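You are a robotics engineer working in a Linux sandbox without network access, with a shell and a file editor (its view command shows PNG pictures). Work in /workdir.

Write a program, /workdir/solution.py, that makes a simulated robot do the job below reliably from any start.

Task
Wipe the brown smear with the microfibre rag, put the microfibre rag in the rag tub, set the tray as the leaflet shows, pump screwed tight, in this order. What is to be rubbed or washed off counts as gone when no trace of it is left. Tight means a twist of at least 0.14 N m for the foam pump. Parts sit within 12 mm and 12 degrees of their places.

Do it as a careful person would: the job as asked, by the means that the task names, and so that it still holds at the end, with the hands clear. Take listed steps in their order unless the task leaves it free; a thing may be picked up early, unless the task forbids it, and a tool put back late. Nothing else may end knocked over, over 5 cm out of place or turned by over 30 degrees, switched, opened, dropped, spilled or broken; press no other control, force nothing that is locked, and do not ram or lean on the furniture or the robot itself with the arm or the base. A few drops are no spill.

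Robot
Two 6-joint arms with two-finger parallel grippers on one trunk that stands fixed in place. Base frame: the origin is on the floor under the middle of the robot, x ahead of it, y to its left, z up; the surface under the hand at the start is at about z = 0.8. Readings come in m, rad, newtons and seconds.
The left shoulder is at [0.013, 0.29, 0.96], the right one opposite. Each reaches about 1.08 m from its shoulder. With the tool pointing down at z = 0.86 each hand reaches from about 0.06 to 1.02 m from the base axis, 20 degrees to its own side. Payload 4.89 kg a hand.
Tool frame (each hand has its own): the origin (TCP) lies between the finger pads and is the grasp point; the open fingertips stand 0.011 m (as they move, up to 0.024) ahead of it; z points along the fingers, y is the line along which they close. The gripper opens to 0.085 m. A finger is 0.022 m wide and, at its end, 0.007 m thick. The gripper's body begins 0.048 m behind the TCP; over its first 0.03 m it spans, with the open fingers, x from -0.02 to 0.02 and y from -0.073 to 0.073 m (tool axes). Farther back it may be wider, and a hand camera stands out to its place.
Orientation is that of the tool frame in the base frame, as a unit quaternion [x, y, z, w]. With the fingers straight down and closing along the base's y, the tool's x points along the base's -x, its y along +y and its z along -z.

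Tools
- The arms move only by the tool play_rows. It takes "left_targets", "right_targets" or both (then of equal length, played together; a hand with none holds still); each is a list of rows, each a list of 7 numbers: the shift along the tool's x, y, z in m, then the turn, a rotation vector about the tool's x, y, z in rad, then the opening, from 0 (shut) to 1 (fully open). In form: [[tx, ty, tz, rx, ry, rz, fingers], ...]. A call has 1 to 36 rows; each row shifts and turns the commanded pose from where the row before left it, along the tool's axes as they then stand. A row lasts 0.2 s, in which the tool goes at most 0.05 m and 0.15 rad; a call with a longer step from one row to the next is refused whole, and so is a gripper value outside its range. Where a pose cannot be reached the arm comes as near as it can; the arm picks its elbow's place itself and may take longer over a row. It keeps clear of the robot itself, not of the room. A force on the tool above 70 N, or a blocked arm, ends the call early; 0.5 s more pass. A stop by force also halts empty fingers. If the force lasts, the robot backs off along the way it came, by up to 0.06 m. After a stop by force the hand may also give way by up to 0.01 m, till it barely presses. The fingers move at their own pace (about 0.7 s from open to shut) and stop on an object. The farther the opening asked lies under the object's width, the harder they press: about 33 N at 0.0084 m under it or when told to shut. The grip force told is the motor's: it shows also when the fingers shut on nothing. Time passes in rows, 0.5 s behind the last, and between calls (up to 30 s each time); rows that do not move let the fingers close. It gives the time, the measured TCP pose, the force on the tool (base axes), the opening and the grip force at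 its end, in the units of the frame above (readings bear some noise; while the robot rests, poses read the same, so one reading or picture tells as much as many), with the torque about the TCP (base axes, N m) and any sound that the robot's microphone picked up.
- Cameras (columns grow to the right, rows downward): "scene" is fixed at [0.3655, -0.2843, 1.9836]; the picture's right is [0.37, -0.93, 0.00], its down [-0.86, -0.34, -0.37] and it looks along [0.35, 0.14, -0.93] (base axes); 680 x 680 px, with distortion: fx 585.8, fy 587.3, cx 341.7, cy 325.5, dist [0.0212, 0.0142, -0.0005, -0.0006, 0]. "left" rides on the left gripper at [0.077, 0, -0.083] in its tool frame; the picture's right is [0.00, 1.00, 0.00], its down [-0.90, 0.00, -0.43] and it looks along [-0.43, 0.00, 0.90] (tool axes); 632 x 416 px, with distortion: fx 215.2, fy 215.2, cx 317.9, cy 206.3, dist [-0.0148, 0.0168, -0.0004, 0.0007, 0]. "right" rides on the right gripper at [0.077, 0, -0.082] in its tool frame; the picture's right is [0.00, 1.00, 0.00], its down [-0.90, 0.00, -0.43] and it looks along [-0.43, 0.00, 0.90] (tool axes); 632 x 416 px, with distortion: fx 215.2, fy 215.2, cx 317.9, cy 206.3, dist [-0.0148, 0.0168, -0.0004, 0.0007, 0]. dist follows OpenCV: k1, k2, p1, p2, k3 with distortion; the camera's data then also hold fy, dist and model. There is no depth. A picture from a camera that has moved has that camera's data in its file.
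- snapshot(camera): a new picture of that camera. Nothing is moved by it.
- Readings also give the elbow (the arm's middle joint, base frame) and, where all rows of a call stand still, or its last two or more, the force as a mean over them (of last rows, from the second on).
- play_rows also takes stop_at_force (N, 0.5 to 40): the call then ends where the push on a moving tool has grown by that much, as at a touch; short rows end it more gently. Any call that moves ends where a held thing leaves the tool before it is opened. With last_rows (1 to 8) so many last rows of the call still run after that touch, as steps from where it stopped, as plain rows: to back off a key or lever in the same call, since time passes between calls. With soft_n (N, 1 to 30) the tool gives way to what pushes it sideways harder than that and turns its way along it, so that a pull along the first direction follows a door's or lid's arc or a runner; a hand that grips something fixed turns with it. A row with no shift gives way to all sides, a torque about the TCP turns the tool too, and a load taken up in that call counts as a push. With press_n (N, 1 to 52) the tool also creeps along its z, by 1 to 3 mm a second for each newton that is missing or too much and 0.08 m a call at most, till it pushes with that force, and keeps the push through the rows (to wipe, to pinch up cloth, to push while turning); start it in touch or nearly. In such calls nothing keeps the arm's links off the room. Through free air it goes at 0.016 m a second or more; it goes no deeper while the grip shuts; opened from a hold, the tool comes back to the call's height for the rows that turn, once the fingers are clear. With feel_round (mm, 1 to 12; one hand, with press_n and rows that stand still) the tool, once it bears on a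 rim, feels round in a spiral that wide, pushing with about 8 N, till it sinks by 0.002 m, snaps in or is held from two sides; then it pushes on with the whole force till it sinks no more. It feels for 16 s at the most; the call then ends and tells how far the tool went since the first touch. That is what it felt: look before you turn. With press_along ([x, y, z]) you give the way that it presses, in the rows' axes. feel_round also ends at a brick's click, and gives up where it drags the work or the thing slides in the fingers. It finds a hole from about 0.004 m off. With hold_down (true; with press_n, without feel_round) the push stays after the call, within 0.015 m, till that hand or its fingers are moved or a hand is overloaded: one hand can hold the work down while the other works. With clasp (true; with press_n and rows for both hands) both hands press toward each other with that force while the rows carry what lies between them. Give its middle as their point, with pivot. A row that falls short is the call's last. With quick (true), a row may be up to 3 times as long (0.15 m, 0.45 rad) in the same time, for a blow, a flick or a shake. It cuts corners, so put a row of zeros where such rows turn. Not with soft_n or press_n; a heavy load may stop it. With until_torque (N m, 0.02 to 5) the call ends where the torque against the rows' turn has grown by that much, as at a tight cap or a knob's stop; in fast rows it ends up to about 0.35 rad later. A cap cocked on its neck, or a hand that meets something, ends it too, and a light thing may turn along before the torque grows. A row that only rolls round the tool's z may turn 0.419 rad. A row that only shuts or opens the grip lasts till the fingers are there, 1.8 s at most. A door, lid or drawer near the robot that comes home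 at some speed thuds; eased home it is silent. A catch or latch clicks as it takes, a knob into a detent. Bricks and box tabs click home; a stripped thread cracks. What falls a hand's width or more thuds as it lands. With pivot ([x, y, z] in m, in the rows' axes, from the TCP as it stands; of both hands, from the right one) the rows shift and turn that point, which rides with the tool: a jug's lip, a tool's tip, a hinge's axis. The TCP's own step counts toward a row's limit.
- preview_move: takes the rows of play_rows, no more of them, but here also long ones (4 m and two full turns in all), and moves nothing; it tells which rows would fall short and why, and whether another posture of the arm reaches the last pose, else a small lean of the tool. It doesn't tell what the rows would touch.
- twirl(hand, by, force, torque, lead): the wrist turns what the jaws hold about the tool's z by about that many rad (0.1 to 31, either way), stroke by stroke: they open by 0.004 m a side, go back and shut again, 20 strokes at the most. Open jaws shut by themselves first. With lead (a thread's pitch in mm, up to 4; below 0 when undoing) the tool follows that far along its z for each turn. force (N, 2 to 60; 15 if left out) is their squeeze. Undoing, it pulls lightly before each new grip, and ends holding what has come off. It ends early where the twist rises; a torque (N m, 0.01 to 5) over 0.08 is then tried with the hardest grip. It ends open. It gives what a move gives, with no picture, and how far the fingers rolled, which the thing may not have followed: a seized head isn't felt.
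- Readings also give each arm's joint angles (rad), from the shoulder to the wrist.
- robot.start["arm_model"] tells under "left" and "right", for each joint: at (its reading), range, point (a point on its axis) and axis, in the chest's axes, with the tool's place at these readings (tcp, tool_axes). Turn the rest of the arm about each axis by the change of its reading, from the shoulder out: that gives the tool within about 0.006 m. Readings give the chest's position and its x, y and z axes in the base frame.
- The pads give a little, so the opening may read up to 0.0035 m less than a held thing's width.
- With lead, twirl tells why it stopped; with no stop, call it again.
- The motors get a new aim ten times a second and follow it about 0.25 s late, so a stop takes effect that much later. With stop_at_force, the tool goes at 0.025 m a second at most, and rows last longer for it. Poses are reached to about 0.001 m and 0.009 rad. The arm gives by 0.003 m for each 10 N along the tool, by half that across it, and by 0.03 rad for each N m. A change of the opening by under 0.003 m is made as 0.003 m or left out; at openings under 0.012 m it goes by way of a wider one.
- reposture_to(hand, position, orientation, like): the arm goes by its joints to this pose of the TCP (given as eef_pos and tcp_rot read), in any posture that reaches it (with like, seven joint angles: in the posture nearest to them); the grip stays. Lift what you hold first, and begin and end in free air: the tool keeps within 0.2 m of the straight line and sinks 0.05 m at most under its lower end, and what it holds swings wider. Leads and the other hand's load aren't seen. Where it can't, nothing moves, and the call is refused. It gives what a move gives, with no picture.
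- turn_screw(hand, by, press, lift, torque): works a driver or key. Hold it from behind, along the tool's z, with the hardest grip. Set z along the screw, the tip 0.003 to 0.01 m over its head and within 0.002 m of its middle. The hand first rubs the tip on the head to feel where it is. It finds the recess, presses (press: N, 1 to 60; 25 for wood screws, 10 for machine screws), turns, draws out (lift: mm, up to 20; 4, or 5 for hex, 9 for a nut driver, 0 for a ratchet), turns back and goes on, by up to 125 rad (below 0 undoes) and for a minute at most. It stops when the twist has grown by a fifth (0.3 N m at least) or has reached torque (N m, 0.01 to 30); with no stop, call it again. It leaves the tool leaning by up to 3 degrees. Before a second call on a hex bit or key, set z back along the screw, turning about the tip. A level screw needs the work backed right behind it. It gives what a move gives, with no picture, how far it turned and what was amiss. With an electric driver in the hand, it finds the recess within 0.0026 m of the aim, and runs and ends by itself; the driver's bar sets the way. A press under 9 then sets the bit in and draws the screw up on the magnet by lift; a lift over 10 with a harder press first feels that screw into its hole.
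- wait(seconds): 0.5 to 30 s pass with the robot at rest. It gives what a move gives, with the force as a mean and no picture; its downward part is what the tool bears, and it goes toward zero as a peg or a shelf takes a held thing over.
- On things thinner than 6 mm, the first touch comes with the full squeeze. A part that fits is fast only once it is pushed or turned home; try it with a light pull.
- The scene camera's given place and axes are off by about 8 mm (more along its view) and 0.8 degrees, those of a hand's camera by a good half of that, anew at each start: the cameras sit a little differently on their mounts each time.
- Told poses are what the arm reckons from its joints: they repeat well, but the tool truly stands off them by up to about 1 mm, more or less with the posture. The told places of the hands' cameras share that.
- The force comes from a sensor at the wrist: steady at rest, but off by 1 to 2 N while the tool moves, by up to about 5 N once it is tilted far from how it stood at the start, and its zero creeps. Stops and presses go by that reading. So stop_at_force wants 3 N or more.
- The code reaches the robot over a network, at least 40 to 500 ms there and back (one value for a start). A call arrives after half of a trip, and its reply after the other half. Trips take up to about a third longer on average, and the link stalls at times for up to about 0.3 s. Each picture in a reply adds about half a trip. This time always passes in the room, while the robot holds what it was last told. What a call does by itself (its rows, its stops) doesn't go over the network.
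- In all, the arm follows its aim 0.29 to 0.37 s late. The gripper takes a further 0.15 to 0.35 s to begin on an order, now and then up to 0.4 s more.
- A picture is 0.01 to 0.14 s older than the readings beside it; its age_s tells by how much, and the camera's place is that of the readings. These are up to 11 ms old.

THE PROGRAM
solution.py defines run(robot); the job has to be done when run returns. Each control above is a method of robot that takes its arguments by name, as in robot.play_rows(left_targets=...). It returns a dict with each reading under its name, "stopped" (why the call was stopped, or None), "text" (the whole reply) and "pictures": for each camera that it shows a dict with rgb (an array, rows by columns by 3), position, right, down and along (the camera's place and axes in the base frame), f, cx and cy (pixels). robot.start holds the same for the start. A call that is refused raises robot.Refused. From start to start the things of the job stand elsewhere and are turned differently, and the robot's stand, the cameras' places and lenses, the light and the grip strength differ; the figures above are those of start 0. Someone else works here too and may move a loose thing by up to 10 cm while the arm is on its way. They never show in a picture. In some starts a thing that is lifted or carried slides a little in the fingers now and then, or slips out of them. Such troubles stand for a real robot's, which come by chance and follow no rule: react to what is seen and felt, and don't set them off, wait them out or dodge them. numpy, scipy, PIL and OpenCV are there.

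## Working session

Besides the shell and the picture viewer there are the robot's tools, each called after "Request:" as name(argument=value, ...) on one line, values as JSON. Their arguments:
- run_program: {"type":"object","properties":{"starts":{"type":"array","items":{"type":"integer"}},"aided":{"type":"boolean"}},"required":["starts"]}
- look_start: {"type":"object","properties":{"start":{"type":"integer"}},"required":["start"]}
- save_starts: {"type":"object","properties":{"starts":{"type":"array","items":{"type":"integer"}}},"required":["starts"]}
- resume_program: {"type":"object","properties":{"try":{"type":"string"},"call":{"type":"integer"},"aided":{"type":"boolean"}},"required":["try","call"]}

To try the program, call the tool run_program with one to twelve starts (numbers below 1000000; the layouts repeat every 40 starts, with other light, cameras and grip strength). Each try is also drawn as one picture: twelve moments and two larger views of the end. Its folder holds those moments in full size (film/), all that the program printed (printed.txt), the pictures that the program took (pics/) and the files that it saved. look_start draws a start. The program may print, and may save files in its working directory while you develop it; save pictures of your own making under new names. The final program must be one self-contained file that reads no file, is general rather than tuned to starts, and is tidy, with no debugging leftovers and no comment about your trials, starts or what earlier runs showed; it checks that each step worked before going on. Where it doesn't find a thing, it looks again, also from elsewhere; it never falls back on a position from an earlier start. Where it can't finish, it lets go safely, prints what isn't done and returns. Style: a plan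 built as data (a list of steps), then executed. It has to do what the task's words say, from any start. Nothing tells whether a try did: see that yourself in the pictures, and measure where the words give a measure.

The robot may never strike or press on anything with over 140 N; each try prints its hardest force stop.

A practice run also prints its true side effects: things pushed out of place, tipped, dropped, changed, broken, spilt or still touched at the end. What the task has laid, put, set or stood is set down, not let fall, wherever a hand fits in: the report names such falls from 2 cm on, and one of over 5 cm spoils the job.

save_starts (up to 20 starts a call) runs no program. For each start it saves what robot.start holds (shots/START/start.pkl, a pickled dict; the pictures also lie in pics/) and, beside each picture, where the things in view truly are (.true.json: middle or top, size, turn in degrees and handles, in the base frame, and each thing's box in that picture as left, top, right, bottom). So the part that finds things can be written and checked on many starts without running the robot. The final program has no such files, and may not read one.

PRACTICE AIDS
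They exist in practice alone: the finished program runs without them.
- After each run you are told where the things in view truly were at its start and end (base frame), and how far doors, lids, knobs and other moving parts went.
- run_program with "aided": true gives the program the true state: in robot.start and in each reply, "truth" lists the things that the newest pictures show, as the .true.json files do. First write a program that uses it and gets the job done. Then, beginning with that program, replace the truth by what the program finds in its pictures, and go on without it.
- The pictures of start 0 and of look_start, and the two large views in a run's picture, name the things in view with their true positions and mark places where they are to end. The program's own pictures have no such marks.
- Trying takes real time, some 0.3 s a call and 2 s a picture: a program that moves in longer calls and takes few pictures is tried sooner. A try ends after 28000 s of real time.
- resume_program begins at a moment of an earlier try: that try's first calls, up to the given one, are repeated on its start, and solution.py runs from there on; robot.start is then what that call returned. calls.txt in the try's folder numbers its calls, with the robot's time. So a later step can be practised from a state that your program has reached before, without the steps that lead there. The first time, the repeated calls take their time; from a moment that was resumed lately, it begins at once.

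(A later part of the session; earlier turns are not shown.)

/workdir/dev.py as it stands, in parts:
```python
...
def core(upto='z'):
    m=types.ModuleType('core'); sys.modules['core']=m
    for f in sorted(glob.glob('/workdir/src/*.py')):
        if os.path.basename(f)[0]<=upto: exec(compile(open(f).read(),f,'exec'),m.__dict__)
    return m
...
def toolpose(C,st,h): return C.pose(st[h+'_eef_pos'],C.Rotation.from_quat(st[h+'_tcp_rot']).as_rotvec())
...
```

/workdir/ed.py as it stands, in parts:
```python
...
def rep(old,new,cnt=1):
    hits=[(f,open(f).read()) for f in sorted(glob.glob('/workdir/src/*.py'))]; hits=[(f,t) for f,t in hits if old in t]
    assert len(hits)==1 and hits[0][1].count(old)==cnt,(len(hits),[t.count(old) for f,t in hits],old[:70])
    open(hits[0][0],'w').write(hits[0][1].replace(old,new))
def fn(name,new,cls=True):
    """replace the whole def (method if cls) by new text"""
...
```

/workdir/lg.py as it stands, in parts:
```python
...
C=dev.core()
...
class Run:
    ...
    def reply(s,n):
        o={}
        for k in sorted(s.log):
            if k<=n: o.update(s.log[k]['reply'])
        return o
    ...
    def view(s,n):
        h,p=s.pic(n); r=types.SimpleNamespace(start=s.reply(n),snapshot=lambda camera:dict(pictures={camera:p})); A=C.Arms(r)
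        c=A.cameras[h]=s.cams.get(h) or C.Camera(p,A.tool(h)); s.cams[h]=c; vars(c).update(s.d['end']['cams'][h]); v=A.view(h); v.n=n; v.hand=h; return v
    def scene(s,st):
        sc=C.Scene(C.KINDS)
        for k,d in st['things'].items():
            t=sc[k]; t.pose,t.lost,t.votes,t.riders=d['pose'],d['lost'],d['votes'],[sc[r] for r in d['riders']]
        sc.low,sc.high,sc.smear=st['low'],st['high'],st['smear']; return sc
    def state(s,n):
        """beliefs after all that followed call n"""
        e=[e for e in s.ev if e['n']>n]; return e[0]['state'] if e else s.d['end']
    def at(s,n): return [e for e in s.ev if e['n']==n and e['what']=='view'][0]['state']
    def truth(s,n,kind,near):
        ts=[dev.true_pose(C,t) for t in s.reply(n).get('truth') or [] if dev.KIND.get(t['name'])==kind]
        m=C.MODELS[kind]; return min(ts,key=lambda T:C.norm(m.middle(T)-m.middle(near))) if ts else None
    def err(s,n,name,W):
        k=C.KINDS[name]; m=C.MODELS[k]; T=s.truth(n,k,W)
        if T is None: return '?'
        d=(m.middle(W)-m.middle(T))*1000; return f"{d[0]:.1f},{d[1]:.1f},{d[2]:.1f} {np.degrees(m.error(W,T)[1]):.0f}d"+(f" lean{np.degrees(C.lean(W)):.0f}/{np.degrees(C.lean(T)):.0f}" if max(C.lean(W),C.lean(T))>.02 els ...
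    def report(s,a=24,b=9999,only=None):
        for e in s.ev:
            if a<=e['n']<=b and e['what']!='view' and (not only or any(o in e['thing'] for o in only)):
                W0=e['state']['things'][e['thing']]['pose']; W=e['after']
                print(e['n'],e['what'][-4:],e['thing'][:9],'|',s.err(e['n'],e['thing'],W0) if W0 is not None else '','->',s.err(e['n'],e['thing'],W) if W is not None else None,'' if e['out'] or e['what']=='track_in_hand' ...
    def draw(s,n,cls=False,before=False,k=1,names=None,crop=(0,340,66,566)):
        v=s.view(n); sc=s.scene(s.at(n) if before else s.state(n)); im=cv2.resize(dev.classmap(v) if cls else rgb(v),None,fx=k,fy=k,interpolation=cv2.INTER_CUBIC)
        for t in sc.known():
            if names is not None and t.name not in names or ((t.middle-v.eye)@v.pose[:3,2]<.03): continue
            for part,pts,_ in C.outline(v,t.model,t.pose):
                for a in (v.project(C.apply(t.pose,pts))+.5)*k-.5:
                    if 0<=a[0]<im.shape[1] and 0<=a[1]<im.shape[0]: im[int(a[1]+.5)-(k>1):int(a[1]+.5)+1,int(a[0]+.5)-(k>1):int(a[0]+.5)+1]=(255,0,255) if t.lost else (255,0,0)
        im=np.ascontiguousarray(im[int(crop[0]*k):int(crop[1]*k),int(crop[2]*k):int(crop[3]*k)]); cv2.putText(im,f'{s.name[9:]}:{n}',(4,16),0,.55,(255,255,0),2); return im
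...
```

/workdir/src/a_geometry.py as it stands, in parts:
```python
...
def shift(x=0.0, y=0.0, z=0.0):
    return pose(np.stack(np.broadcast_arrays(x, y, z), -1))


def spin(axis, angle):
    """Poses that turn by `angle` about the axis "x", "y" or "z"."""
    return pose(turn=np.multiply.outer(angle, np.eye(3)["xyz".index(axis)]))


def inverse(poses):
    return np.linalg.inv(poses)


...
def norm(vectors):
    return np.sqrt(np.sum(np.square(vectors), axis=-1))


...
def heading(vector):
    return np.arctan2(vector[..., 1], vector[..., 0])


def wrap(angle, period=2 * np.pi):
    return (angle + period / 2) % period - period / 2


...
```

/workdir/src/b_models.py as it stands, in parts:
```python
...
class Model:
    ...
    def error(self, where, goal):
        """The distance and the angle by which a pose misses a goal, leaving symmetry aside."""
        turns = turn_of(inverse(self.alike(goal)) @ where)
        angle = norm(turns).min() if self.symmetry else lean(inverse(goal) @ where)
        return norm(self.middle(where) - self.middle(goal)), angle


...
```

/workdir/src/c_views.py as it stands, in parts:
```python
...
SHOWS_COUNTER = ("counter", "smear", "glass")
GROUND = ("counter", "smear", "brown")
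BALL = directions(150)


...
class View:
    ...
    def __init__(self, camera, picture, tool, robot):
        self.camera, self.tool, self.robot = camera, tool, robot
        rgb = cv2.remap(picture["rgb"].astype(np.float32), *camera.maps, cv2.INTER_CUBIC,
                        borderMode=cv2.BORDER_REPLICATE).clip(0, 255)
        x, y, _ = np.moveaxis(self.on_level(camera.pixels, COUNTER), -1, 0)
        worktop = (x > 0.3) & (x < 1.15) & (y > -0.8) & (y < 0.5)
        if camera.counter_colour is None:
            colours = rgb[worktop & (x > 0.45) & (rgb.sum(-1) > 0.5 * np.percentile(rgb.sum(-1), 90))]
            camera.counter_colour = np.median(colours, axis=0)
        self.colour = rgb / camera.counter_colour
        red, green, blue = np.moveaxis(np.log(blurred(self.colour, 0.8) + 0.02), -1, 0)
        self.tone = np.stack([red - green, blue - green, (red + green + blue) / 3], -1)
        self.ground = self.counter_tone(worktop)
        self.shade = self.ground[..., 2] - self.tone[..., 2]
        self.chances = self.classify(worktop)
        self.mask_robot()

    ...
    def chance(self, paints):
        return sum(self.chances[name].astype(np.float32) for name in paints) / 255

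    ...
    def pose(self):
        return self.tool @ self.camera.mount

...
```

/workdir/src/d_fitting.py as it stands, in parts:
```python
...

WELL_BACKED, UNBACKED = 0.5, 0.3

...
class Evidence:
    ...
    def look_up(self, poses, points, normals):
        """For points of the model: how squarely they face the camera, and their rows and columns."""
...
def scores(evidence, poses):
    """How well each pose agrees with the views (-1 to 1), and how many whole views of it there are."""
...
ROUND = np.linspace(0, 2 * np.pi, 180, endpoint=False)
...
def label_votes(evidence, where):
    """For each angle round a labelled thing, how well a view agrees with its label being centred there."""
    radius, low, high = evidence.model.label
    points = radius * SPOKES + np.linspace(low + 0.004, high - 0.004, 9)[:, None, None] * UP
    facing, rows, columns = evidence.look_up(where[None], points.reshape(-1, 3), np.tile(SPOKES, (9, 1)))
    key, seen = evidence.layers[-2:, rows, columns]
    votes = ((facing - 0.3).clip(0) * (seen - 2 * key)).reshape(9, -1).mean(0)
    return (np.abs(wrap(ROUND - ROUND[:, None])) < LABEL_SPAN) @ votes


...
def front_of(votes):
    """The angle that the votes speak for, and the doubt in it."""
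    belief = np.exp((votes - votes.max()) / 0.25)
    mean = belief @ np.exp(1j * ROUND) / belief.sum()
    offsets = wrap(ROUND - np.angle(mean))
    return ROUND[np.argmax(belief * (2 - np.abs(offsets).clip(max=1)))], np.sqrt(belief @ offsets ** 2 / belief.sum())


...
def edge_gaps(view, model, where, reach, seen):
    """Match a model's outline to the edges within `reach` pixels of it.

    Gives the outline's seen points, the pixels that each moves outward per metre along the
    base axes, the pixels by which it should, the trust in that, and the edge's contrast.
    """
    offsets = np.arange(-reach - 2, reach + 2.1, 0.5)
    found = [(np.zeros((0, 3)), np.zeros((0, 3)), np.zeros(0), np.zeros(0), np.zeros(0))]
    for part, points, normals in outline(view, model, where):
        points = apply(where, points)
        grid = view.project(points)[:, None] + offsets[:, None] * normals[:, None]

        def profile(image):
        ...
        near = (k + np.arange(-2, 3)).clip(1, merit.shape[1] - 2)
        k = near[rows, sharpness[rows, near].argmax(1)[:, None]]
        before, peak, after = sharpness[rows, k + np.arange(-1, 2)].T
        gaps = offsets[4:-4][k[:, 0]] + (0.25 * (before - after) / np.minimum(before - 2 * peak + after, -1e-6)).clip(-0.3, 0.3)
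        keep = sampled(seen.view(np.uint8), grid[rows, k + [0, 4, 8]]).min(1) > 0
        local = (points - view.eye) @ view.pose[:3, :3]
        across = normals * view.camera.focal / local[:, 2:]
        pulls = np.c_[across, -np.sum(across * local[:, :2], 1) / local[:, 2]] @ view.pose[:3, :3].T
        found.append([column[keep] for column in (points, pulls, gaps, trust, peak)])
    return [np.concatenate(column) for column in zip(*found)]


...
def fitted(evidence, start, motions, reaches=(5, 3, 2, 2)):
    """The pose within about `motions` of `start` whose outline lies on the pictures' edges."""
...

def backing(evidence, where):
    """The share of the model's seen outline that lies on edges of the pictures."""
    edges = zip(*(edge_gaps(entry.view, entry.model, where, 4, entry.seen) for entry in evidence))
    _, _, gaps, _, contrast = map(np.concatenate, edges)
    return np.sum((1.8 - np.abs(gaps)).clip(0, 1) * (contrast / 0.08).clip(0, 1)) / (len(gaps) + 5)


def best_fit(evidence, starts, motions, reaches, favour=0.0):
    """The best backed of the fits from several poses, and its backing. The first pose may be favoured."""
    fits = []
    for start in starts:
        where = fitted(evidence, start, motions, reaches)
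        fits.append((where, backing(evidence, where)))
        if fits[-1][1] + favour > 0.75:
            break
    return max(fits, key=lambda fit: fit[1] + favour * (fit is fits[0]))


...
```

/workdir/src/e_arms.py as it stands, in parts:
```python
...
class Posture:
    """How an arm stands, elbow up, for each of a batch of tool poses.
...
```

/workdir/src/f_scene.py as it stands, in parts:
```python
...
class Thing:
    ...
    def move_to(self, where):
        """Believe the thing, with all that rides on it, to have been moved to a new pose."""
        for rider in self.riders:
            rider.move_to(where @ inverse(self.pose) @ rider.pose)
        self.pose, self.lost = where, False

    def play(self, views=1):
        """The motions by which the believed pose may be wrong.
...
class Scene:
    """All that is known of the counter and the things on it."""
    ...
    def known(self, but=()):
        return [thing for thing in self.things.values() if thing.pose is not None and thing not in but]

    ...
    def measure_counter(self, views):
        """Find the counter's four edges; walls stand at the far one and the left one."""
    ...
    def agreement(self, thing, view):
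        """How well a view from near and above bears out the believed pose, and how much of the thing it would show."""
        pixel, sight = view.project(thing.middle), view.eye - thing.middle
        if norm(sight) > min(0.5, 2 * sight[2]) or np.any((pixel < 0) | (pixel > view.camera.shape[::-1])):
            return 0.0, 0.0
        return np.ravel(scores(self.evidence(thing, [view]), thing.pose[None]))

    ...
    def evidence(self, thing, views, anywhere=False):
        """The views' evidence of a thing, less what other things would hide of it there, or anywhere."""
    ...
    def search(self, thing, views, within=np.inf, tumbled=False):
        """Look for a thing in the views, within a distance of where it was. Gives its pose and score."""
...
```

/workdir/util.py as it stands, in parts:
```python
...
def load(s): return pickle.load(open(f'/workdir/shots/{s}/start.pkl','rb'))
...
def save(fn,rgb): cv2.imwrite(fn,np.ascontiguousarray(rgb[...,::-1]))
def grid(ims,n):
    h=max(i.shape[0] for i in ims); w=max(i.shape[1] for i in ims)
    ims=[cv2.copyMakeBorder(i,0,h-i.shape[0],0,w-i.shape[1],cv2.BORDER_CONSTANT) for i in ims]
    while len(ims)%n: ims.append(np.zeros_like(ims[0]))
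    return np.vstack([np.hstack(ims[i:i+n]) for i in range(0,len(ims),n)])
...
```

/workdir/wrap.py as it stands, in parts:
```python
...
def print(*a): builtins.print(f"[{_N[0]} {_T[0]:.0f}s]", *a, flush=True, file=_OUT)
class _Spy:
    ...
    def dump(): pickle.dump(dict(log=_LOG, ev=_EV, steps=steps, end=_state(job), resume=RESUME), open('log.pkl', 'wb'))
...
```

```bash
cd /workdir && export OMP_NUM_THREADS=1 && python -c "
from lg import *
R=Run('018_start4')
c=(60,300,166,466)
save('v/a.png',grid([R.draw(159,k=1.5,crop=c),R.draw(165,k=1.5,crop=c),R.draw(165,True,k=1.5,crop=c),R.draw(248,k=1.5,crop=c),R.draw(271,k=1.5,crop=c),R.draw(276,k=1.5,crop=c)],3))
v=R.view(165); sc=R.scene(R.at(165)); t=sc['dish']; ev=sc.evidence(t,[v])
print(C.scores(ev,t.pose[None]),C.backing(ev,t.pose)); w,s=sc.search(t,[v],within=.14); print(s,R.err(165,'dish',w),C.backing(ev,C.fitted(ev,w,t.play())))
"
```

```text
(array([-0.8613]), array([1.])) 0.3895906679696862
0.7597425243556779 -0.7,-3.9,0.0 7d 0.4502549102406955
```

View /workdir/v/a.png

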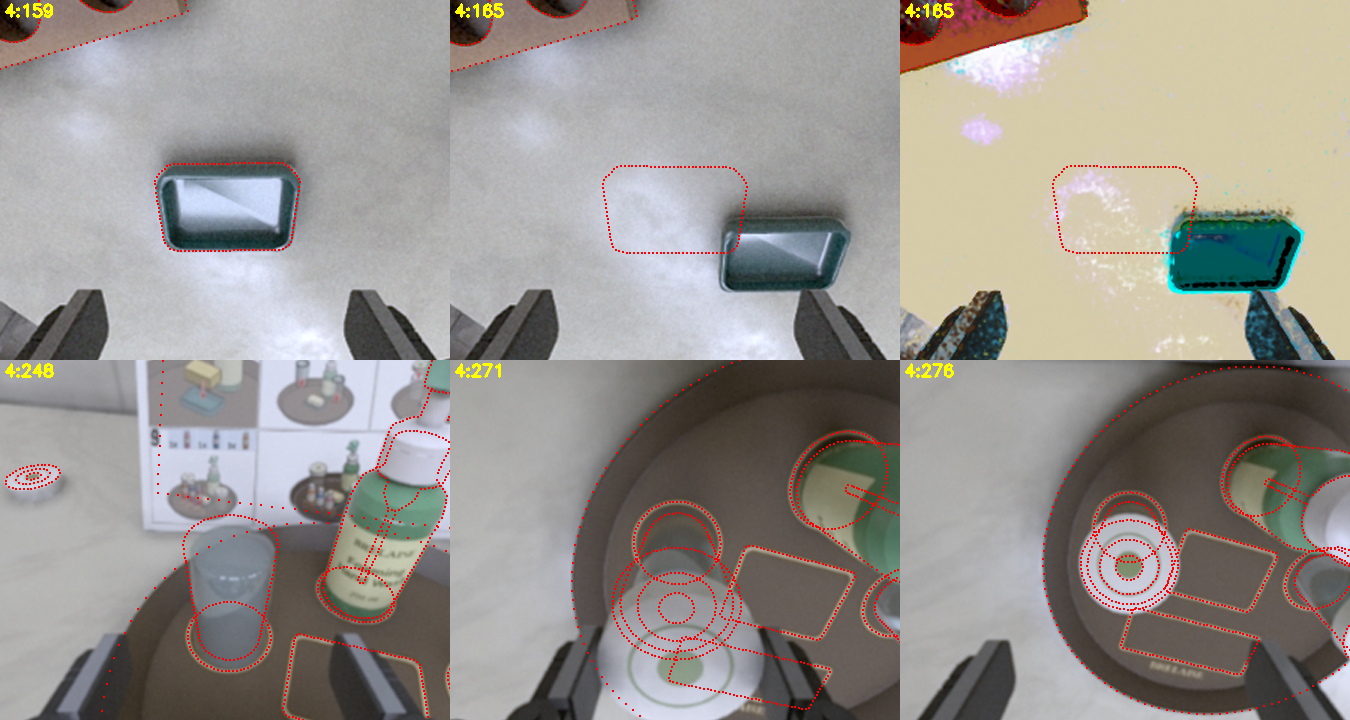

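```bash
cd /workdir && export OMP_NUM_THREADS=1 && ls runs | tr '\n' ' ' && cat > t2.py <<'E'
from lg import *
import sys,pickle
rng=np.random.default_rng(0)
rows=[]
for name in sys.argv[2:]:
    R=Run(name)
    for e in [e for e in R.ev if e['what']=='view' and e['n']>22]:
        n=e['n']; v=R.view(n); sc=R.scene(e['state']); held=e['state']['job']['held']
        grain=np.median(C.norm(v.colour[::3,2::3][:, :200]-v.colour[::3,:-2:3][:, :200]))
        for t in sc.known():
            if t.kind not in C.GRASPS or t.name==held or t.lost or not t.upright and t.kind!='pump': continue
            if held and t.name in e['state']['things'][held]['riders']: continue
            s,sight=sc.agreement(t,v)
            if sight<.15: continue
            T=R.truth(n,t.kind,t.pose)
            if T is None or t.model.error(t.pose,T)[0]>.005: continue
            d=C.norm(v.eye-t.middle)
            if d>.25 and rng.random()<.6: continue
            W0=t.pose
            for wrong in (0,1):
                if wrong:
                    a=rng.uniform(0,6.3); t.pose=C.shift(*(rng.uniform(.03,.1)*np.array([np.cos(a),np.sin(a)])))@W0
                ev=sc.evidence(t,[v]); W=C.fitted(ev,t.pose,t.play(),t.reaches); s,sight=np.ravel(C.scores(ev,W[None]))
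                _,_,g,tr,con=C.edge_gaps(v,t.model,W,4,ev[0].seen)
                if sight>.15: rows.append(dict(run=name,n=n,kind=t.kind,wrong=wrong,s=s,sight=sight,g=g,tr=tr,con=con,grain=grain,d=d,err=t.model.error(W,T)[0]))
            t.pose=W0
pickle.dump(rows,open(sys.argv[1],'wb'))
E
(python t2.py d1.pkl 018_start0 018_start4 017_start7 017_start5 > m0.txt 2>&1 &  python t2.py d2.pkl 018_start5 018_start3 017_start0 017_start4 > m1.txt 2>&1; wait); cat m0.txt m1.txt
```

```text
003_start0 004_start0 005_start0 006_start0 007_start0 008_start0 009_start0 010_start0 011_start0 012_start0 013_start0 013_start12 013_start17 013_start2 013_start21 013_start22 013_start27 013_start29 013_start3 013_start32 013_start39 013_start5 014_start0 014_start1 015_start0 015_start12 015_start3 015_start5 016_start0 016_start4 016_start5 016_start7 017_start0 017_start4 017_start5 017_start7 018_start0 018_start3 018_start4 018_start5 
```

```bash
cd /workdir && export OMP_NUM_THREADS=1 && cat > t3.py <<'E'
import pickle,numpy as np,matplotlib
rows=pickle.load(open('d1.pkl','rb'))+pickle.load(open('d2.pkl','rb'))
print(len(rows))
for r in sorted({r['run'] for r in rows}): print(r,np.percentile([x['grain'] for x in rows if x['run']==r],[5,50,95]).round(3))
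defs={'old':lambda r:np.sum((1.8-abs(r['g'])).clip(0,1)*(r['con']/.08).clip(0,1))/(len(r['g'])+5),
'grain':lambda r:np.sum((1.8-abs(r['g'])).clip(0,1)*((r['con']-1.5*r['grain'])/.05).clip(0,1))/(len(r['g'])+5),
'grain2':lambda r:np.sum((1.8-abs(r['g'])).clip(0,1)*((r['con']-2*r['grain'])/.03).clip(0,1))/(len(r['g'])+5),
}
for k in list(defs): 
    for w in (.2,.4): defs[f'{k}+{w}s']=(lambda f,w:lambda r:f(r)+w*r['s'])(defs[k],w)
defs['s']=lambda r:r['s']
for k,f in defs.items():
    a=np.array([f(r) for r in rows if not r['wrong'] and r['sight']>.4]); b=np.array([f(r) for r in rows if r['wrong'] and r['sight']>.4])
    ts=np.linspace(-.5,1,151); e=[np.mean(a<t)+np.mean(b>t) for t in ts]; t=ts[np.argmin(e)]
    print(f'{k:12s} right',np.percentile(a,[.5,2,10,50]).round(2),'wrong',np.percentile(b,[50,90,98,99.5]).round(2),'thr %.2f err %.3f %.3f'%(t,np.mean(a<t),np.mean(b>t)))
f=defs['grain+0.2s']
for kind in sorted({r['kind'] for r in rows}):
    for nm,g in (('back',defs['grain']),('s',defs['s'])):
        a=[g(r) for r in rows if not r['wrong'] and r['kind']==kind and r['sight']>.4]; b=[g(r) for r in rows if r['wrong'] and r['kind']==kind and r['sight']>.4]
        print(kind,nm,len(a),np.percentile(a,[0,2,10,50]).round(2),np.percentile(b,[50,90,98,100]).round(2),end=' | ')
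    print()
E
sed -i 's/,matplotlib//' t3.py; python t3.py
```

```text
2929
017_start0 [0.018 0.021 0.039]
017_start4 [0.018 0.046 0.048]
017_start5 [0.02  0.024 0.037]
017_start7 [0.024 0.026 0.037]
018_start0 [0.018 0.037 0.04 ]
018_start3 [0.016 0.018 0.036]
018_start4 [0.017 0.045 0.049]
018_start5 [0.02  0.023 0.037]
old          right [0.33 0.39 0.55 0.79] wrong [0.24 0.36 0.42 0.48] thr 0.42 err 0.027 0.020
grain        right [0.31 0.38 0.53 0.78] wrong [0.11 0.22 0.33 0.43] thr 0.36 err 0.012 0.012
grain2       right [0.3  0.38 0.52 0.78] wrong [0.09 0.21 0.32 0.41] thr 0.35 err 0.010 0.013
old+0.2s     right [0.38 0.45 0.62 0.87] wrong [0.11 0.26 0.36 0.42] thr 0.42 err 0.013 0.006
old+0.4s     right [0.42 0.5  0.67 0.97] wrong [-0.05  0.19  0.38  0.46] thr 0.44 err 0.009 0.007
grain+0.2s   right [0.36 0.43 0.61 0.87] wrong [-0.04  0.15  0.27  0.37] thr 0.35 err 0.004 0.007
grain+0.4s   right [0.39 0.49 0.65 0.96] wrong [-0.18  0.1   0.26  0.35] thr 0.36 err 0.004 0.004
grain2+0.2s  right [0.36 0.43 0.6  0.86] wrong [-0.05  0.14  0.26  0.36] thr 0.35 err 0.004 0.007
grain2+0.4s  right [0.39 0.49 0.65 0.96] wrong [-0.19  0.09  0.25  0.34] thr 0.39 err 0.005 0.003
s            right [-0.55 -0.3   0.14  0.5 ] wrong [-0.75 -0.22  0.16  0.35] thr -0.01 err 0.045 0.045
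block back 84 [0.38 0.5  0.64 0.8 ] [0.13 0.24 0.28 0.43] | block s 84 [0.06 0.1  0.45 0.67] [-0.17  0.19  0.31  0.54] | 
blue back 87 [0.54 0.64 0.71 0.8 ] [0.1  0.24 0.36 0.45] | blue s 87 [-0.13  0.01  0.16  0.38] [-0.8  -0.41 -0.1  -0.05] | 
bottle back 176 [0.26 0.42 0.53 0.68] [0.12 0.21 0.28 0.35] | bottle s 176 [0.02 0.28 0.34 0.43] [-0.59 -0.04  0.29  0.42] | 
cover back 265 [0.21 0.71 0.82 0.93] [0.07 0.17 0.24 0.35] | cover s 265 [-0.22 -0.07  0.15  0.62] [-0.86 -0.44 -0.22  0.51] | 
dish back 42 [0.22 0.42 0.5  0.72] [0.12 0.29 0.44 0.64] | dish s 42 [0.25 0.4  0.5  0.77] [-0.73 -0.49 -0.27 -0.02] | 
glass back 223 [0.31 0.37 0.45 0.67] [0.1  0.22 0.32 0.45] | glass s 223 [-0.76 -0.56 -0.33  0.29] [-0.72 -0.39 -0.07  0.3 ] | 
orange back 78 [0.47 0.52 0.63 0.75] [0.08 0.23 0.29 0.31] | orange s 78 [-0.03 -0.01  0.11  0.32] [-0.95 -0.58 -0.35  0.26] | 
pink back 65 [0.35 0.43 0.68 0.84] [0.1  0.2  0.27 0.35] | pink s 65 [-0.05  0.14  0.31  0.59] [-0.93 -0.55 -0.45 -0.35] | 
pump back 67 [0.25 0.3  0.37 0.52] [0.15 0.23 0.29 0.36] | pump s 67 [0.   0.05 0.13 0.31] [-0.63 -0.18  0.06  0.17] | 
soap back 164 [0.35 0.4  0.6  0.84] [0.08 0.22 0.37 0.52] | soap s 164 [0.33 0.44 0.6  0.83] [-0.82 -0.49 -0.3  -0.12] | 
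```

```bash
cd /workdir && export OMP_NUM_THREADS=1 && python -c "
from lg import *
R=Run('018_start5'); R.report(100,190,['pump','bottle'])
for n in range(140,182):
    l=R.log[n]; r=R.reply(n); t=[t for t in r['truth'] if 'pump' in t['name']]
    print(n,l['name'][:4],[k[:7] for k in l['kw']],t and (t[0]['yaw'],t[0]['centre'][2]),'%.2f'%C.Posture('right',dev.toolpose(C,r,'right')).roll,r['right_width'],r['right_ft_torque'][2])
ns=[e['n'] for e in R.ev if e['what']=='view']; print(ns[:20])
save('v/a.png',grid([R.draw(n,crop=(0,416,0,632)) for n in ns[:6]],3))
"; head -20 runs/018_start5/out.txt
```

```text
102 rack bottle | -0.3,-0.3,0.5 2d -> -1.1,0.7,0.5 2d 
107 hand bottle | -0.2,-0.0,-0.9 2d -> -0.2,0.3,-0.0 2d lean1/0 
109 hand bottle | 0.1,-0.4,1.2 2d -> 0.1,-0.2,1.2 2d 
114 rack bottle | -0.4,-0.5,0.5 1d -> -0.7,-0.5,0.5 1d 
116 rack pump | -2.3,-0.5,2.6 5d lean78/78 -> -2.3,-0.5,2.6 5d lean78/78 LOST
118 rack pump | -2.3,-0.5,2.6 5d lean78/78 -> -2.3,-0.5,2.6 5d lean78/78 LOST
118 cate pump | -2.3,-0.5,2.6 5d lean78/78 -> -1.9,-0.4,0.6 1d lean78/78 
120 rack pump | -1.9,-0.4,0.6 1d lean78/78 -> -2.0,0.0,0.6 1d lean78/78 
125 hand pump | -0.7,0.1,0.4 1d lean78/78 -> -2.2,0.4,0.4 1d lean78/78 
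128 rack pump | -57.3,127.8,-2.4 90d lean76/93 -> -57.3,127.8,-2.4 90d lean76/93 LOST
130 rack pump | -57.3,127.8,-2.4 90d lean76/93 -> -57.3,127.8,-2.4 90d lean76/93 LOST
130 cate pump | -57.3,127.8,-2.4 90d lean76/93 -> -1.3,0.0,1.7 18d lean94/93 
132 rack pump | -1.3,0.0,1.7 18d lean94/93 -> -1.1,0.2,1.7 17d lean94/93 
137 hand pump | -1.2,-1.0,1.7 17d lean94/93 -> -0.8,-1.0,1.2 17d lean94/93 
139 hand pump | 0.3,2.0,0.0 4d -> 0.1,1.3,-0.4 1d 
139 rack bottle | -0.7,-0.5,0.5 1d -> -0.4,-1.1,0.5 1d 
144 rack pump | 1.4,1.1,-2.5 0d -> -0.0,-0.1,-2.5 2d 
147 rack bottle | 1.6,0.9,0.5 1d -> 1.5,1.5,0.5 69d 
152 rack pump | -0.0,-0.1,-2.5 2d -> -0.8,-0.6,-2.5 2d 
185 rack bottle | 0.5,0.5,0.5 67d -> -0.4,0.4,0.5 21d 
187 rack bottle | -0.4,0.4,0.5 21d -> -1.0,-0.1,0.5 1d 
140 play ['right_t'] (77.0, 1.02) -0.77 0.0367 0.0
141 play ['right_t', 'stop_at'] (77.0, 0.91) -0.77 0.0367 0.02
142 play ['right_t'] (77.0, 0.91) -0.77 0.0625 0.02
143 play ['right_t'] (77.0, 0.91) -0.68 0.0625 0.03
144 snap ['camera'] (77.0, 0.91) -0.68 0.0625 0.03
145 play ['right_t'] (77.0, 0.91) -0.46 0.0625 0.0
146 play ['left_ta'] (77.0, 0.91) -0.46 0.0625 0.02
147 snap ['camera'] (77.0, 0.91) -0.46 0.0625 0.02
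148 play ['left_ta'] (77.0, 0.91) -0.46 0.0625 0.01
149 play ['left_ta', 'stop_at'] (77.0, 0.91) -0.46 0.0625 0.01
150 play ['left_ta'] (77.0, 0.91) -0.46 0.0625 0.01
151 play ['right_t'] (77.0, 0.91) -2.60 0.0525 0.02
152 snap ['camera'] (77.0, 0.91) -2.60 0.0525 0.02
153 play ['right_t'] (77.0, 0.91) -2.58 0.0525 0.03
154 play ['right_t', 'stop_at'] (77.0, 0.91) -2.60 0.0525 0.01
155 play ['right_t'] (77.0, 0.91) -2.60 0.0372 0.01
156 play ['right_t'] (23.0, 0.91) -1.67 0.0372 0.04
157 play ['right_t'] (23.0, 0.91) -1.67 0.052 0.03
158 play ['right_t'] (23.0, 0.91) -1.67 0.052 0.01
159 play ['right_t'] (23.0, 0.91) -1.67 0.052 0.03
160 play ['right_t', 'stop_at'] (23.0, 0.91) -1.67 0.052 0.02
161 play ['right_t'] (23.0, 0.91) -1.67 0.0372 0.02
162 play ['right_t', 'press_n', 'until_t'] (128.0, 0.907) 2.80 0.0367 0.05
163 play ['right_t'] (127.0, 0.907) 2.80 0.052 0.02
164 play ['right_t'] (127.0, 0.907) 2.80 0.052 0.01
165 play ['right_t'] (127.0, 0.907) -0.34 0.052 0.03
166 play ['right_t'] (127.0, 0.907) -0.34 0.052 0.04
167 play ['right_t', 'stop_at'] (127.0, 0.907) -0.35 0.052 0.04
168 play ['right_t'] (127.0, 0.907) -0.34 0.0367 0.02
169 play ['right_t', 'press_n', 'until_t'] (-52.0, 0.905) 2.80 0.0367 0.06
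170 play ['right_t'] (-53.0, 0.905) 2.80 0.052 0.02
171 play ['right_t'] (-53.0, 0.905) 2.80 0.052 -0.01
172 play ['right_t'] (-53.0, 0.905) -0.35 0.052 0.03
173 play ['right_t'] (-53.0, 0.905) -0.35 0.052 0.04
174 play ['right_t', 'stop_at'] (-53.0, 0.905) -0.36 0.052 0.05
175 play ['right_t'] (-53.0, 0.905) -0.35 0.0367 0.03
176 play ['right_t', 'press_n', 'until_t'] (-157.0, 0.904) 1.49 0.0367 -0.16
177 play ['right_t'] (-158.0, 0.904) 1.50 0.0367 0.03
178 play ['right_t'] (-159.0, 0.904) 1.51 0.0367 0.34
179 play ['right_t'] (-158.0, 0.904) 1.52 0.052 0.0
180 play ['right_t'] (-158.0, 0.904) 1.52 0.052 0.02
181 play ['left_ta'] (-158.0, 0.904) 1.52 0.052 0.02
[2, 4, 7, 9, 12, 14, 16, 18, 21, 23, 26, 28, 31, 33, 36, 39, 42, 47, 49, 54]
[14 22s] setback (find the things): the tray is not to be seen
[39 74s] done: find the things
[42 108s] take right cover left cost 0.20 w 0.058 tilt 0 roll -0.1 to None
[56 132s] take left cover left cost 0.17 w 0.058 tilt 0 roll 0.0 to None
[70 156s] done: clear the smear
[88 228s] done: wipe the smear
[96 244s] done: put the rag in the tub
[96 244s] done: leave the tub in its place
[96 244s] done: leave the tray in its place
[102 262s] take bottle right cost 0.47 w 0.054 tilt 10 roll -2.1 to the tray
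[114 287s] done: stand the bottle on the tray
[120 304s] take pump right cost 1.69 w 0.0366 tilt 28 roll -0.5 to the bottle
[126 315s] STOPPED stopped in row 4 (right hand): the held thing left the tool; the commanded pose is now the measured one
[126 315s] setback (put the pump in the bottle): the pump has slipped out of the fingers
[132 327s] take pump right cost 2.16 w 0.0366 tilt 34 roll -0.5 to the bottle
[144 355s] done: put the pump in the bottle
[180 459s] the pump is tight after 9.5 rad, under a twist of 0.31 N m
[183 467s] done: screw the pump tight
[187 476s] done: put the bottle in its place
[189 480s] take dish right cost 0.63 w 0.078 tilt 0 roll 2.3 to the tray
```

```bash
cd /workdir && export OMP_NUM_THREADS=1 && python -c "
from lg import *
R=Run('018_start5')
ims=[R.draw(n,crop=(0,416,0,632),k=.7) for n in (2,4,12)]+[R.draw(n,True,crop=(0,416,0,632),k=.7) for n in (2,4,12)]+[R.draw(n,crop=(0,416,0,632),k=.7,names=['bottle']) for n in (147,185)]+[R.draw(147,True,crop=(0,416,0,632),k=.7,names=[])]
save('v/a.png',grid(ims,3))
for e in R.ev:
    if e['what']!='view' and e['thing']=='bottle' and e['n']>90: print(e['n'],e['what'],np.degrees(C.front_of(e['votes'])).round(1),np.ptp(e['votes']).round(1))
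"
```

```text
99 track [180.   2.] 15.4
102 track [180.   2.] 15.4
107 track_in_hand [180.   2.] 15.4
109 track_in_hand [180.   2.] 15.4
114 track [180.   2.] 15.4
139 track [180.   2.] 15.4
147 track [180.   16.2] 24.1
185 track [180.    4.2] 23.8
187 track [180.    2.8] 23.7
```

View /workdir/v/a.png

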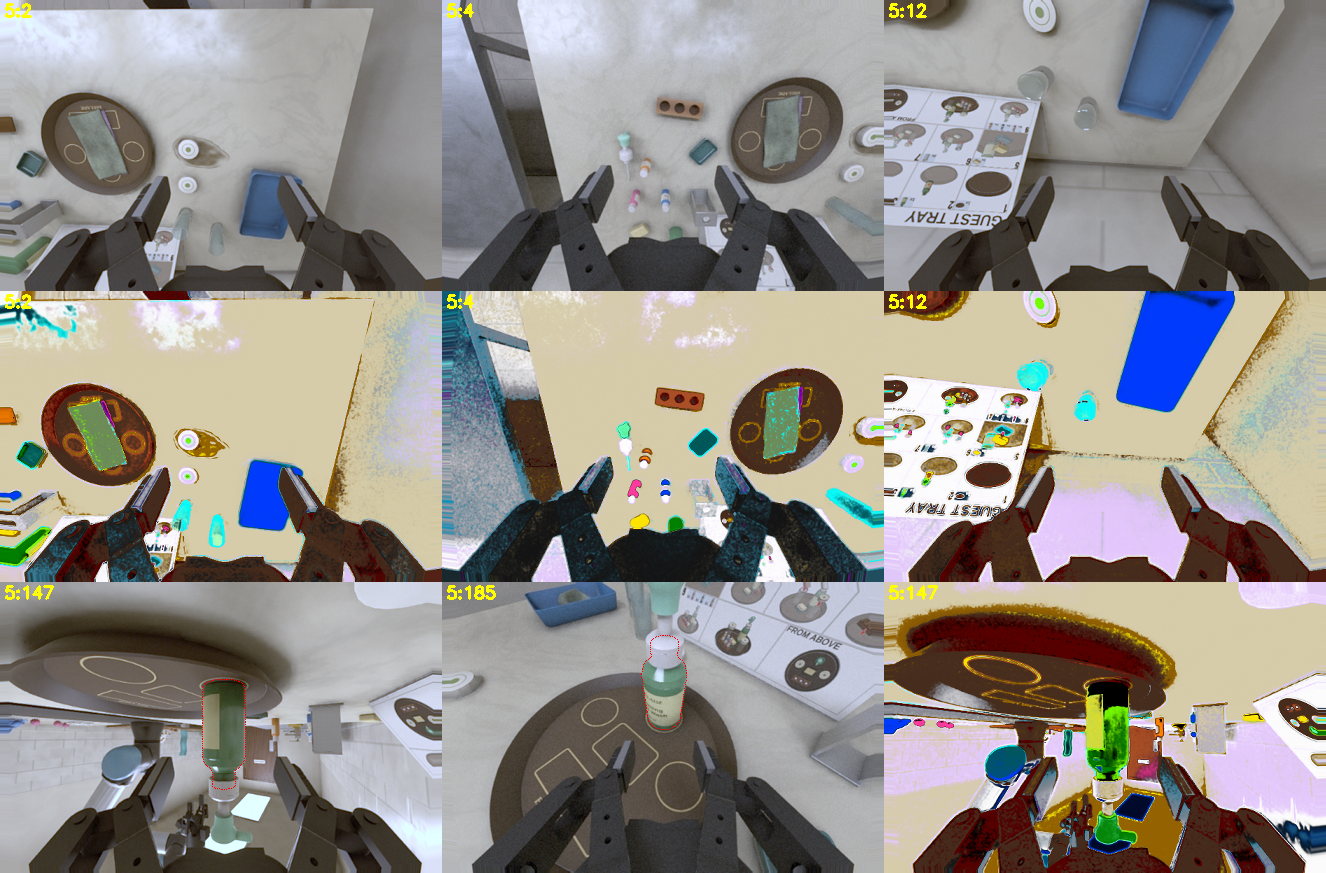

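```bash
cd /workdir && export OMP_NUM_THREADS=1 && cat > t2.py <<'E'
from lg import *
import sys,pickle
rows=[]
for name in sys.argv[2:]:
    R=Run(name)
    for e in [e for e in R.ev if e['what']=='view']:
        n=e['n']; st=e['state'] if n>24 else R.state(45); sc=R.scene(st); v=None
        for t in sc.known():
            if not t.model.label or t.lost: continue
            T=R.truth(n,t.kind,t.pose)
            if T is None or t.model.error(t.pose,T)[0]>.004: continue
            v=v or R.view(n); d=C.norm(v.eye-t.middle)
            if d>.45: continue
            W=t.pose@C.spin('z',C.heading((C.inverse(t.pose)@T)[:3,0]))
            ev=sc.evidence(t,[v])[0]
            radius, low, high = t.model.label
            pts = radius * C.SPOKES + np.linspace(low + 0.004, high - 0.004, 9)[:, None, None] * C.UP
            f,r,c=ev.look_up(W[None], pts.reshape(-1, 3), np.tile(C.SPOKES, (9, 1)))
            seen=ev.layers[-1,r,c][0]; w=(f[0]-.3).clip(0)*seen
            if w.sum()<30: continue
            ch={k:(w*np.pad(v.chances[k],1)[r,c][0]/255.).reshape(9,-1).mean(0) for k in v.chances}
            rows.append(dict(run=name,n=n,kind=t.kind,d=d,w=w.reshape(9,-1).mean(0),ch=ch))
pickle.dump(rows,open(sys.argv[1],'wb'))
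E
(python t2.py d1.pkl 018_start0 018_start4 017_start7 015_start12 > m0.txt 2>&1 &  python t2.py d2.pkl 018_start5 018_start3 016_start7 > m1.txt 2>&1; wait); cat m0.txt m1.txt
cat > t3.py <<'E'
import pickle,numpy as np,dev
C=dev.core()
rows=pickle.load(open('d1.pkl','rb'))+pickle.load(open('d2.pkl','rb'))
lab=np.abs(C.wrap(C.ROUND-np.pi))<C.LABEL_SPAN-.15; non=np.abs(C.wrap(C.ROUND-np.pi))>C.LABEL_SPAN+.15
for kind in ('bottle','orange','blue','pink'):
    rs=[r for r in rows if r['kind']==kind]
    for nm,m in (('label',lab),('bare',non)):
        tot=sum(r['w'][m].sum() for r in rs); sh={k:sum(r['ch'][k][m].sum() for r in rs)/tot for k in rs[0]['ch']}
        print(kind,len(rs),nm,{k:round(float(x),2) for k,x in sorted(sh.items(),key=lambda a:-a[1]) if x>.015})
E
python t3.py
```

```text
Traceback (most recent call last):
  File "/workdir/t2.py", line 12, in <module>
    v=v or R.view(n); d=C.norm(v.eye-t.middle)
           ~~~~~~^^^
  File "/workdir/lg.py", line 20, in view
    h,p=s.pic(n); r=types.SimpleNamespace(start=s.reply(n),snapshot=lambda camera:dict(pictures={camera:p})); A=C.Arms(r)
        ~~~~~^^^
  File "/workdir/lg.py", line 17, in pic
    f=sorted(glob.glob(f'/workdir/runs/{s.name}/pics/*.png'),key=lambda f:int(os.path.basename(f).split('_')[0]))[ns.index(n)-len(ns)]; assert h in f
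                                                                                                                                               ^^^^^^
AssertionErrorTraceback (most recent call last):
  File "/workdir/t3.py", line 8, in <module>
    tot=sum(r['w'][m].sum() for r in rs); sh={k:sum(r['ch'][k][m].sum() for r in rs)/tot for k in rs[0]['ch']}
  File "/workdir/t3.py", line 8, in <genexpr>
    tot=sum(r['w'][m].sum() for r in rs); sh={k:sum(r['ch'][k][m].sum() for r in rs)/tot for k in rs[0]['ch']}
            ~^^^^^
KeyError: 'w'
```

```bash
cd /workdir && export OMP_NUM_THREADS=1 && python t2.py d1.pkl 018_start0 018_start4 017_start7 && python t3.py
```

```text
Traceback (most recent call last):
  File "/workdir/t3.py", line 8, in <module>
    tot=sum(r['w'][m].sum() for r in rs); sh={k:sum(r['ch'][k][m].sum() for r in rs)/tot for k in rs[0]['ch']}
  File "/workdir/t3.py", line 8, in <genexpr>
    tot=sum(r['w'][m].sum() for r in rs); sh={k:sum(r['ch'][k][m].sum() for r in rs)/tot for k in rs[0]['ch']}
            ~^^^^^
KeyError: 'w'
```

```bash
cd /workdir && export OMP_NUM_THREADS=1 && python t2.py d2.pkl 018_start5 018_start3 && python t3.py; ls runs/016_start7/pics | head -3;  ls runs/016_start7/pics | wc -l
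```

```text
bottle 129 label {'label': 0.81, 'yellow': 0.07, 'leaf': 0.05}
bottle 129 bare {'green': 0.78, 'leaf': 0.04, 'steel': 0.02, 'murk': 0.02}
orange 87 label {'counter': 0.6, 'card': 0.14, 'smear': 0.11, 'brown': 0.08}
orange 87 bare {'orange': 0.7, 'brown': 0.03, 'wood': 0.02}
blue 88 label {'counter': 0.75, 'card': 0.11, 'smear': 0.07, 'white': 0.02}
blue 88 bare {'blue': 0.96}
pink 74 label {'counter': 0.46, 'smear': 0.22, 'card': 0.21, 'white': 0.03}
pink 74 bare {'pink': 0.93, 'black': 0.02}
000_left.json
000_left.png
000_right.json
30
```

```bash
cd /workdir && export OMP_NUM_THREADS=1 && cat >> t3.py <<'E'
K=dict(bottle='green',orange='orange',blue='blue',pink='pink')
M=(np.abs(C.wrap(C.ROUND-C.ROUND[:,None]))<C.LABEL_SPAN)
L=("label","yellow","counter","smear","card","white")
defs={'old':lambda r:r['w']-2*r['ch'][K[r['kind']]],'new':lambda r:sum(r['ch'][k] for k in L)-r['ch'][K[r['kind']]],
 'new2':lambda r:sum(r['ch'][k] for k in L)*1.5-r['ch'][K[r['kind']]]*.5-r['w']*.5}
for nm,f in defs.items():
  for kind in K:
    es=[];
    for r in rows:
        if r['kind']!=kind: continue
        a,d=C.front_of(M@f(r)*(.2/r['d'])**2); 
        if d<.15: es.append(abs(C.wrap(a-np.pi)))
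    acc=[]
    for run in sorted({r['run'] for r in rows}):
        v=0
        for r in rows:
            if r['kind']==kind and r['run']==run:
                v=v+M@f(r)*(.2/r['d'])**2; a,d=C.front_of(v)
                if d<.1: acc.append(abs(C.wrap(a-np.pi)))
    print(nm,kind,len(es),np.degrees(np.percentile(es,[50,90,100])).round(),len(acc),np.degrees(np.percentile(acc,[50,90,100])).round())
E
python t3.py | tail -12
```

```text
old bottle 11 [0. 2. 2.] 106 [ 0.  2. 22.]
old orange 17 [ 4.  9. 10.] 68 [ 4.  7. 12.]
old blue 21 [ 6. 10. 10.] 76 [ 6. 10. 10.]
old pink 18 [0. 4. 4.] 55 [0. 3. 4.]
new bottle 14 [2. 4. 4.] 120 [2. 4. 4.]
new orange 17 [2. 5. 6.] 69 [2. 8. 8.]
new blue 17 [4. 6. 6.] 76 [2. 6. 8.]
new pink 20 [2. 4. 8.] 55 [2. 4. 4.]
new2 bottle 14 [4. 7. 8.] 120 [4. 4. 6.]
new2 orange 19 [2. 4. 4.] 65 [ 0.  4. 44.]
new2 blue 16 [  2.   4. 180.] 76 [2. 4. 4.]
new2 pink 20 [2. 6. 8.] 55 [2. 4. 6.]
```

```bash
cd /workdir && export OMP_NUM_THREADS=1 && cat ed.py && cat > t4.py <<'E'
from ed import *
rep('''    key, seen = evidence.layers[-2:, rows, columns]
    votes = ((facing - 0.3).clip(0) * (seen - 2 * key)).reshape(9, -1).mean(0)''','''    paper = np.pad(evidence.view.chance(LABEL_PAINTS) * evidence.seen, 1) - evidence.layers[-2]
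    votes = ((facing - 0.3).clip(0) * paper[rows, columns]).reshape(9, -1).mean(0)''')
rep('''GROUND = ("counter", "smear", "brown")
''','''GROUND = ("counter", "smear", "brown")
LABEL_PAINTS = ("label", "yellow", "counter", "smear", "card", "white")
''')
rep('''        self.colour = rgb / camera.counter_colour
''','''        self.colour = rgb / camera.counter_colour
        self.grain = np.median(norm(self.colour[::3, 2:] - self.colour[::3, :-2]))
''')
rep('''        found.append([column[keep] for column in (points, pulls, gaps, trust, peak)])''','''        found.append([column[keep] for column in (points, pulls, gaps, trust, peak - 1.5 * view.grain)])''')
rep('''the trust in that, and the edge's contrast.''','''the trust in that, and the edge's contrast over the grain.''')
fn('backing','''def backing(evidence, where):
    """The share of the model's seen outline that lies on edges of the pictures, more or less as its colours agree."""
    edges = zip(*(edge_gaps(entry.view, entry.model, where, 4, entry.seen) for entry in evidence))
    _, _, gaps, _, contrast = map(np.concatenate, edges)
    share = np.sum((1.8 - np.abs(gaps)).clip(0, 1) * (contrast / 0.05).clip(0, 1)) / (len(gaps) + 5)
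    return share + 0.25 * scores(evidence, where[None])[0][0]
''',cls=False)
rep('WELL_BACKED, UNBACKED = 0.5, 0.3','WELL_BACKED, UNBACKED = 0.5, 0.32')
rep('if fits[-1][1] + favour > 0.75:','if fits[-1][1] + favour > 0.85:')
E
python t4.py && cat > t5.py <<'E'
from lg import *
import sys
for name in sys.argv[1:]:
    R=Run(name); ns=[e['n'] for e in R.ev if e['what']=='view'][:6]
    vs=[R.view(n) for n in ns]
    for v in vs: v.camera.mount=v.camera.told_mount
    out=[]
    for k in range(3):
        sc=C.Scene(C.KINDS); sc.measure_counter(vs); t=sc['tray']; w,s=sc.search(t,vs); t.move_to(w); ev=sc.evidence(t,vs)
        w2,b=C.best_fit(ev,[w],t.play(6),t.reaches); out.append('%.2f %.2f %s'%(s,b,R.err(ns[0],'tray',w2)))
    print(name,out,sc.low,sc.high)
E
python t5.py 018_start5 018_start0 018_start4 018_start3 017_start7
```

```text
import glob
def rep(old,new,cnt=1):
    hits=[(f,open(f).read()) for f in sorted(glob.glob('/workdir/src/*.py'))]; hits=[(f,t) for f,t in hits if old in t]
    assert len(hits)==1 and hits[0][1].count(old)==cnt,(len(hits),[t.count(old) for f,t in hits],old[:70])
    open(hits[0][0],'w').write(hits[0][1].replace(old,new))
def fn(name,new,cls=True):
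    """replace the whole def (method if cls) by new text"""
    import re
    ind='    ' if cls else ''
    hits=[(f,open(f).read()) for f in sorted(glob.glob('/workdir/src/*.py'))]; hits=[(f,t) for f,t in hits if f'\n{ind}def {name}(' in t]
    assert len(hits)==1 and hits[0][1].count(f'\n{ind}def {name}(')==1,(name,len(hits)); f,t=hits[0]
    a=t.index(f'\n{ind}def {name}(')+1; m=re.search(r'\n+(?= {0,%d}\S)'%len(ind),t[a:]); b=a+m.start() if m else len(t.rstrip('\n'))
    open(f,'w').write(t[:a]+new.strip('\n')+t[b:] if new.strip() else t[:a].rstrip('\n')+t[b:])
018_start5 ['0.30 0.24 -0.9,-5.1,0.0 180d', '0.31 0.34 2.0,0.4,0.0 159d', '0.28 0.30 1.6,1.4,0.0 32d'] [ 0.222 -0.789] [1.068 0.597]
018_start0 ['0.37 0.28 3.4,-2.2,0.0 41d', '0.38 0.28 3.2,-2.8,0.0 39d', '0.40 0.35 2.9,-3.0,0.0 3d'] [ 0.321 -0.843] [1.176 0.552]
018_start4 ['0.45 0.37 1.9,1.6,0.0 68d', '0.45 0.36 2.0,1.2,0.0 17d', '0.45 0.37 2.1,1.4,0.0 69d'] [ 0.222 -0.81 ] [1.08 0.6 ]
018_start3 ['0.44 0.54 2.8,-10.8,0.0 0d', '0.43 0.32 3.1,-10.1,0.0 111d', '0.44 0.33 3.2,-10.2,0.0 52d'] [ 0.318 -0.699] [1.164 0.684]
017_start7 ['0.49 0.39 -0.6,-3.6,0.0 69d', '0.50 0.59 -0.3,-3.9,0.0 1d', '0.50 0.34 0.2,-2.5,0.0 13d'] [ 0.225 -0.702] [1.074 0.684]
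```

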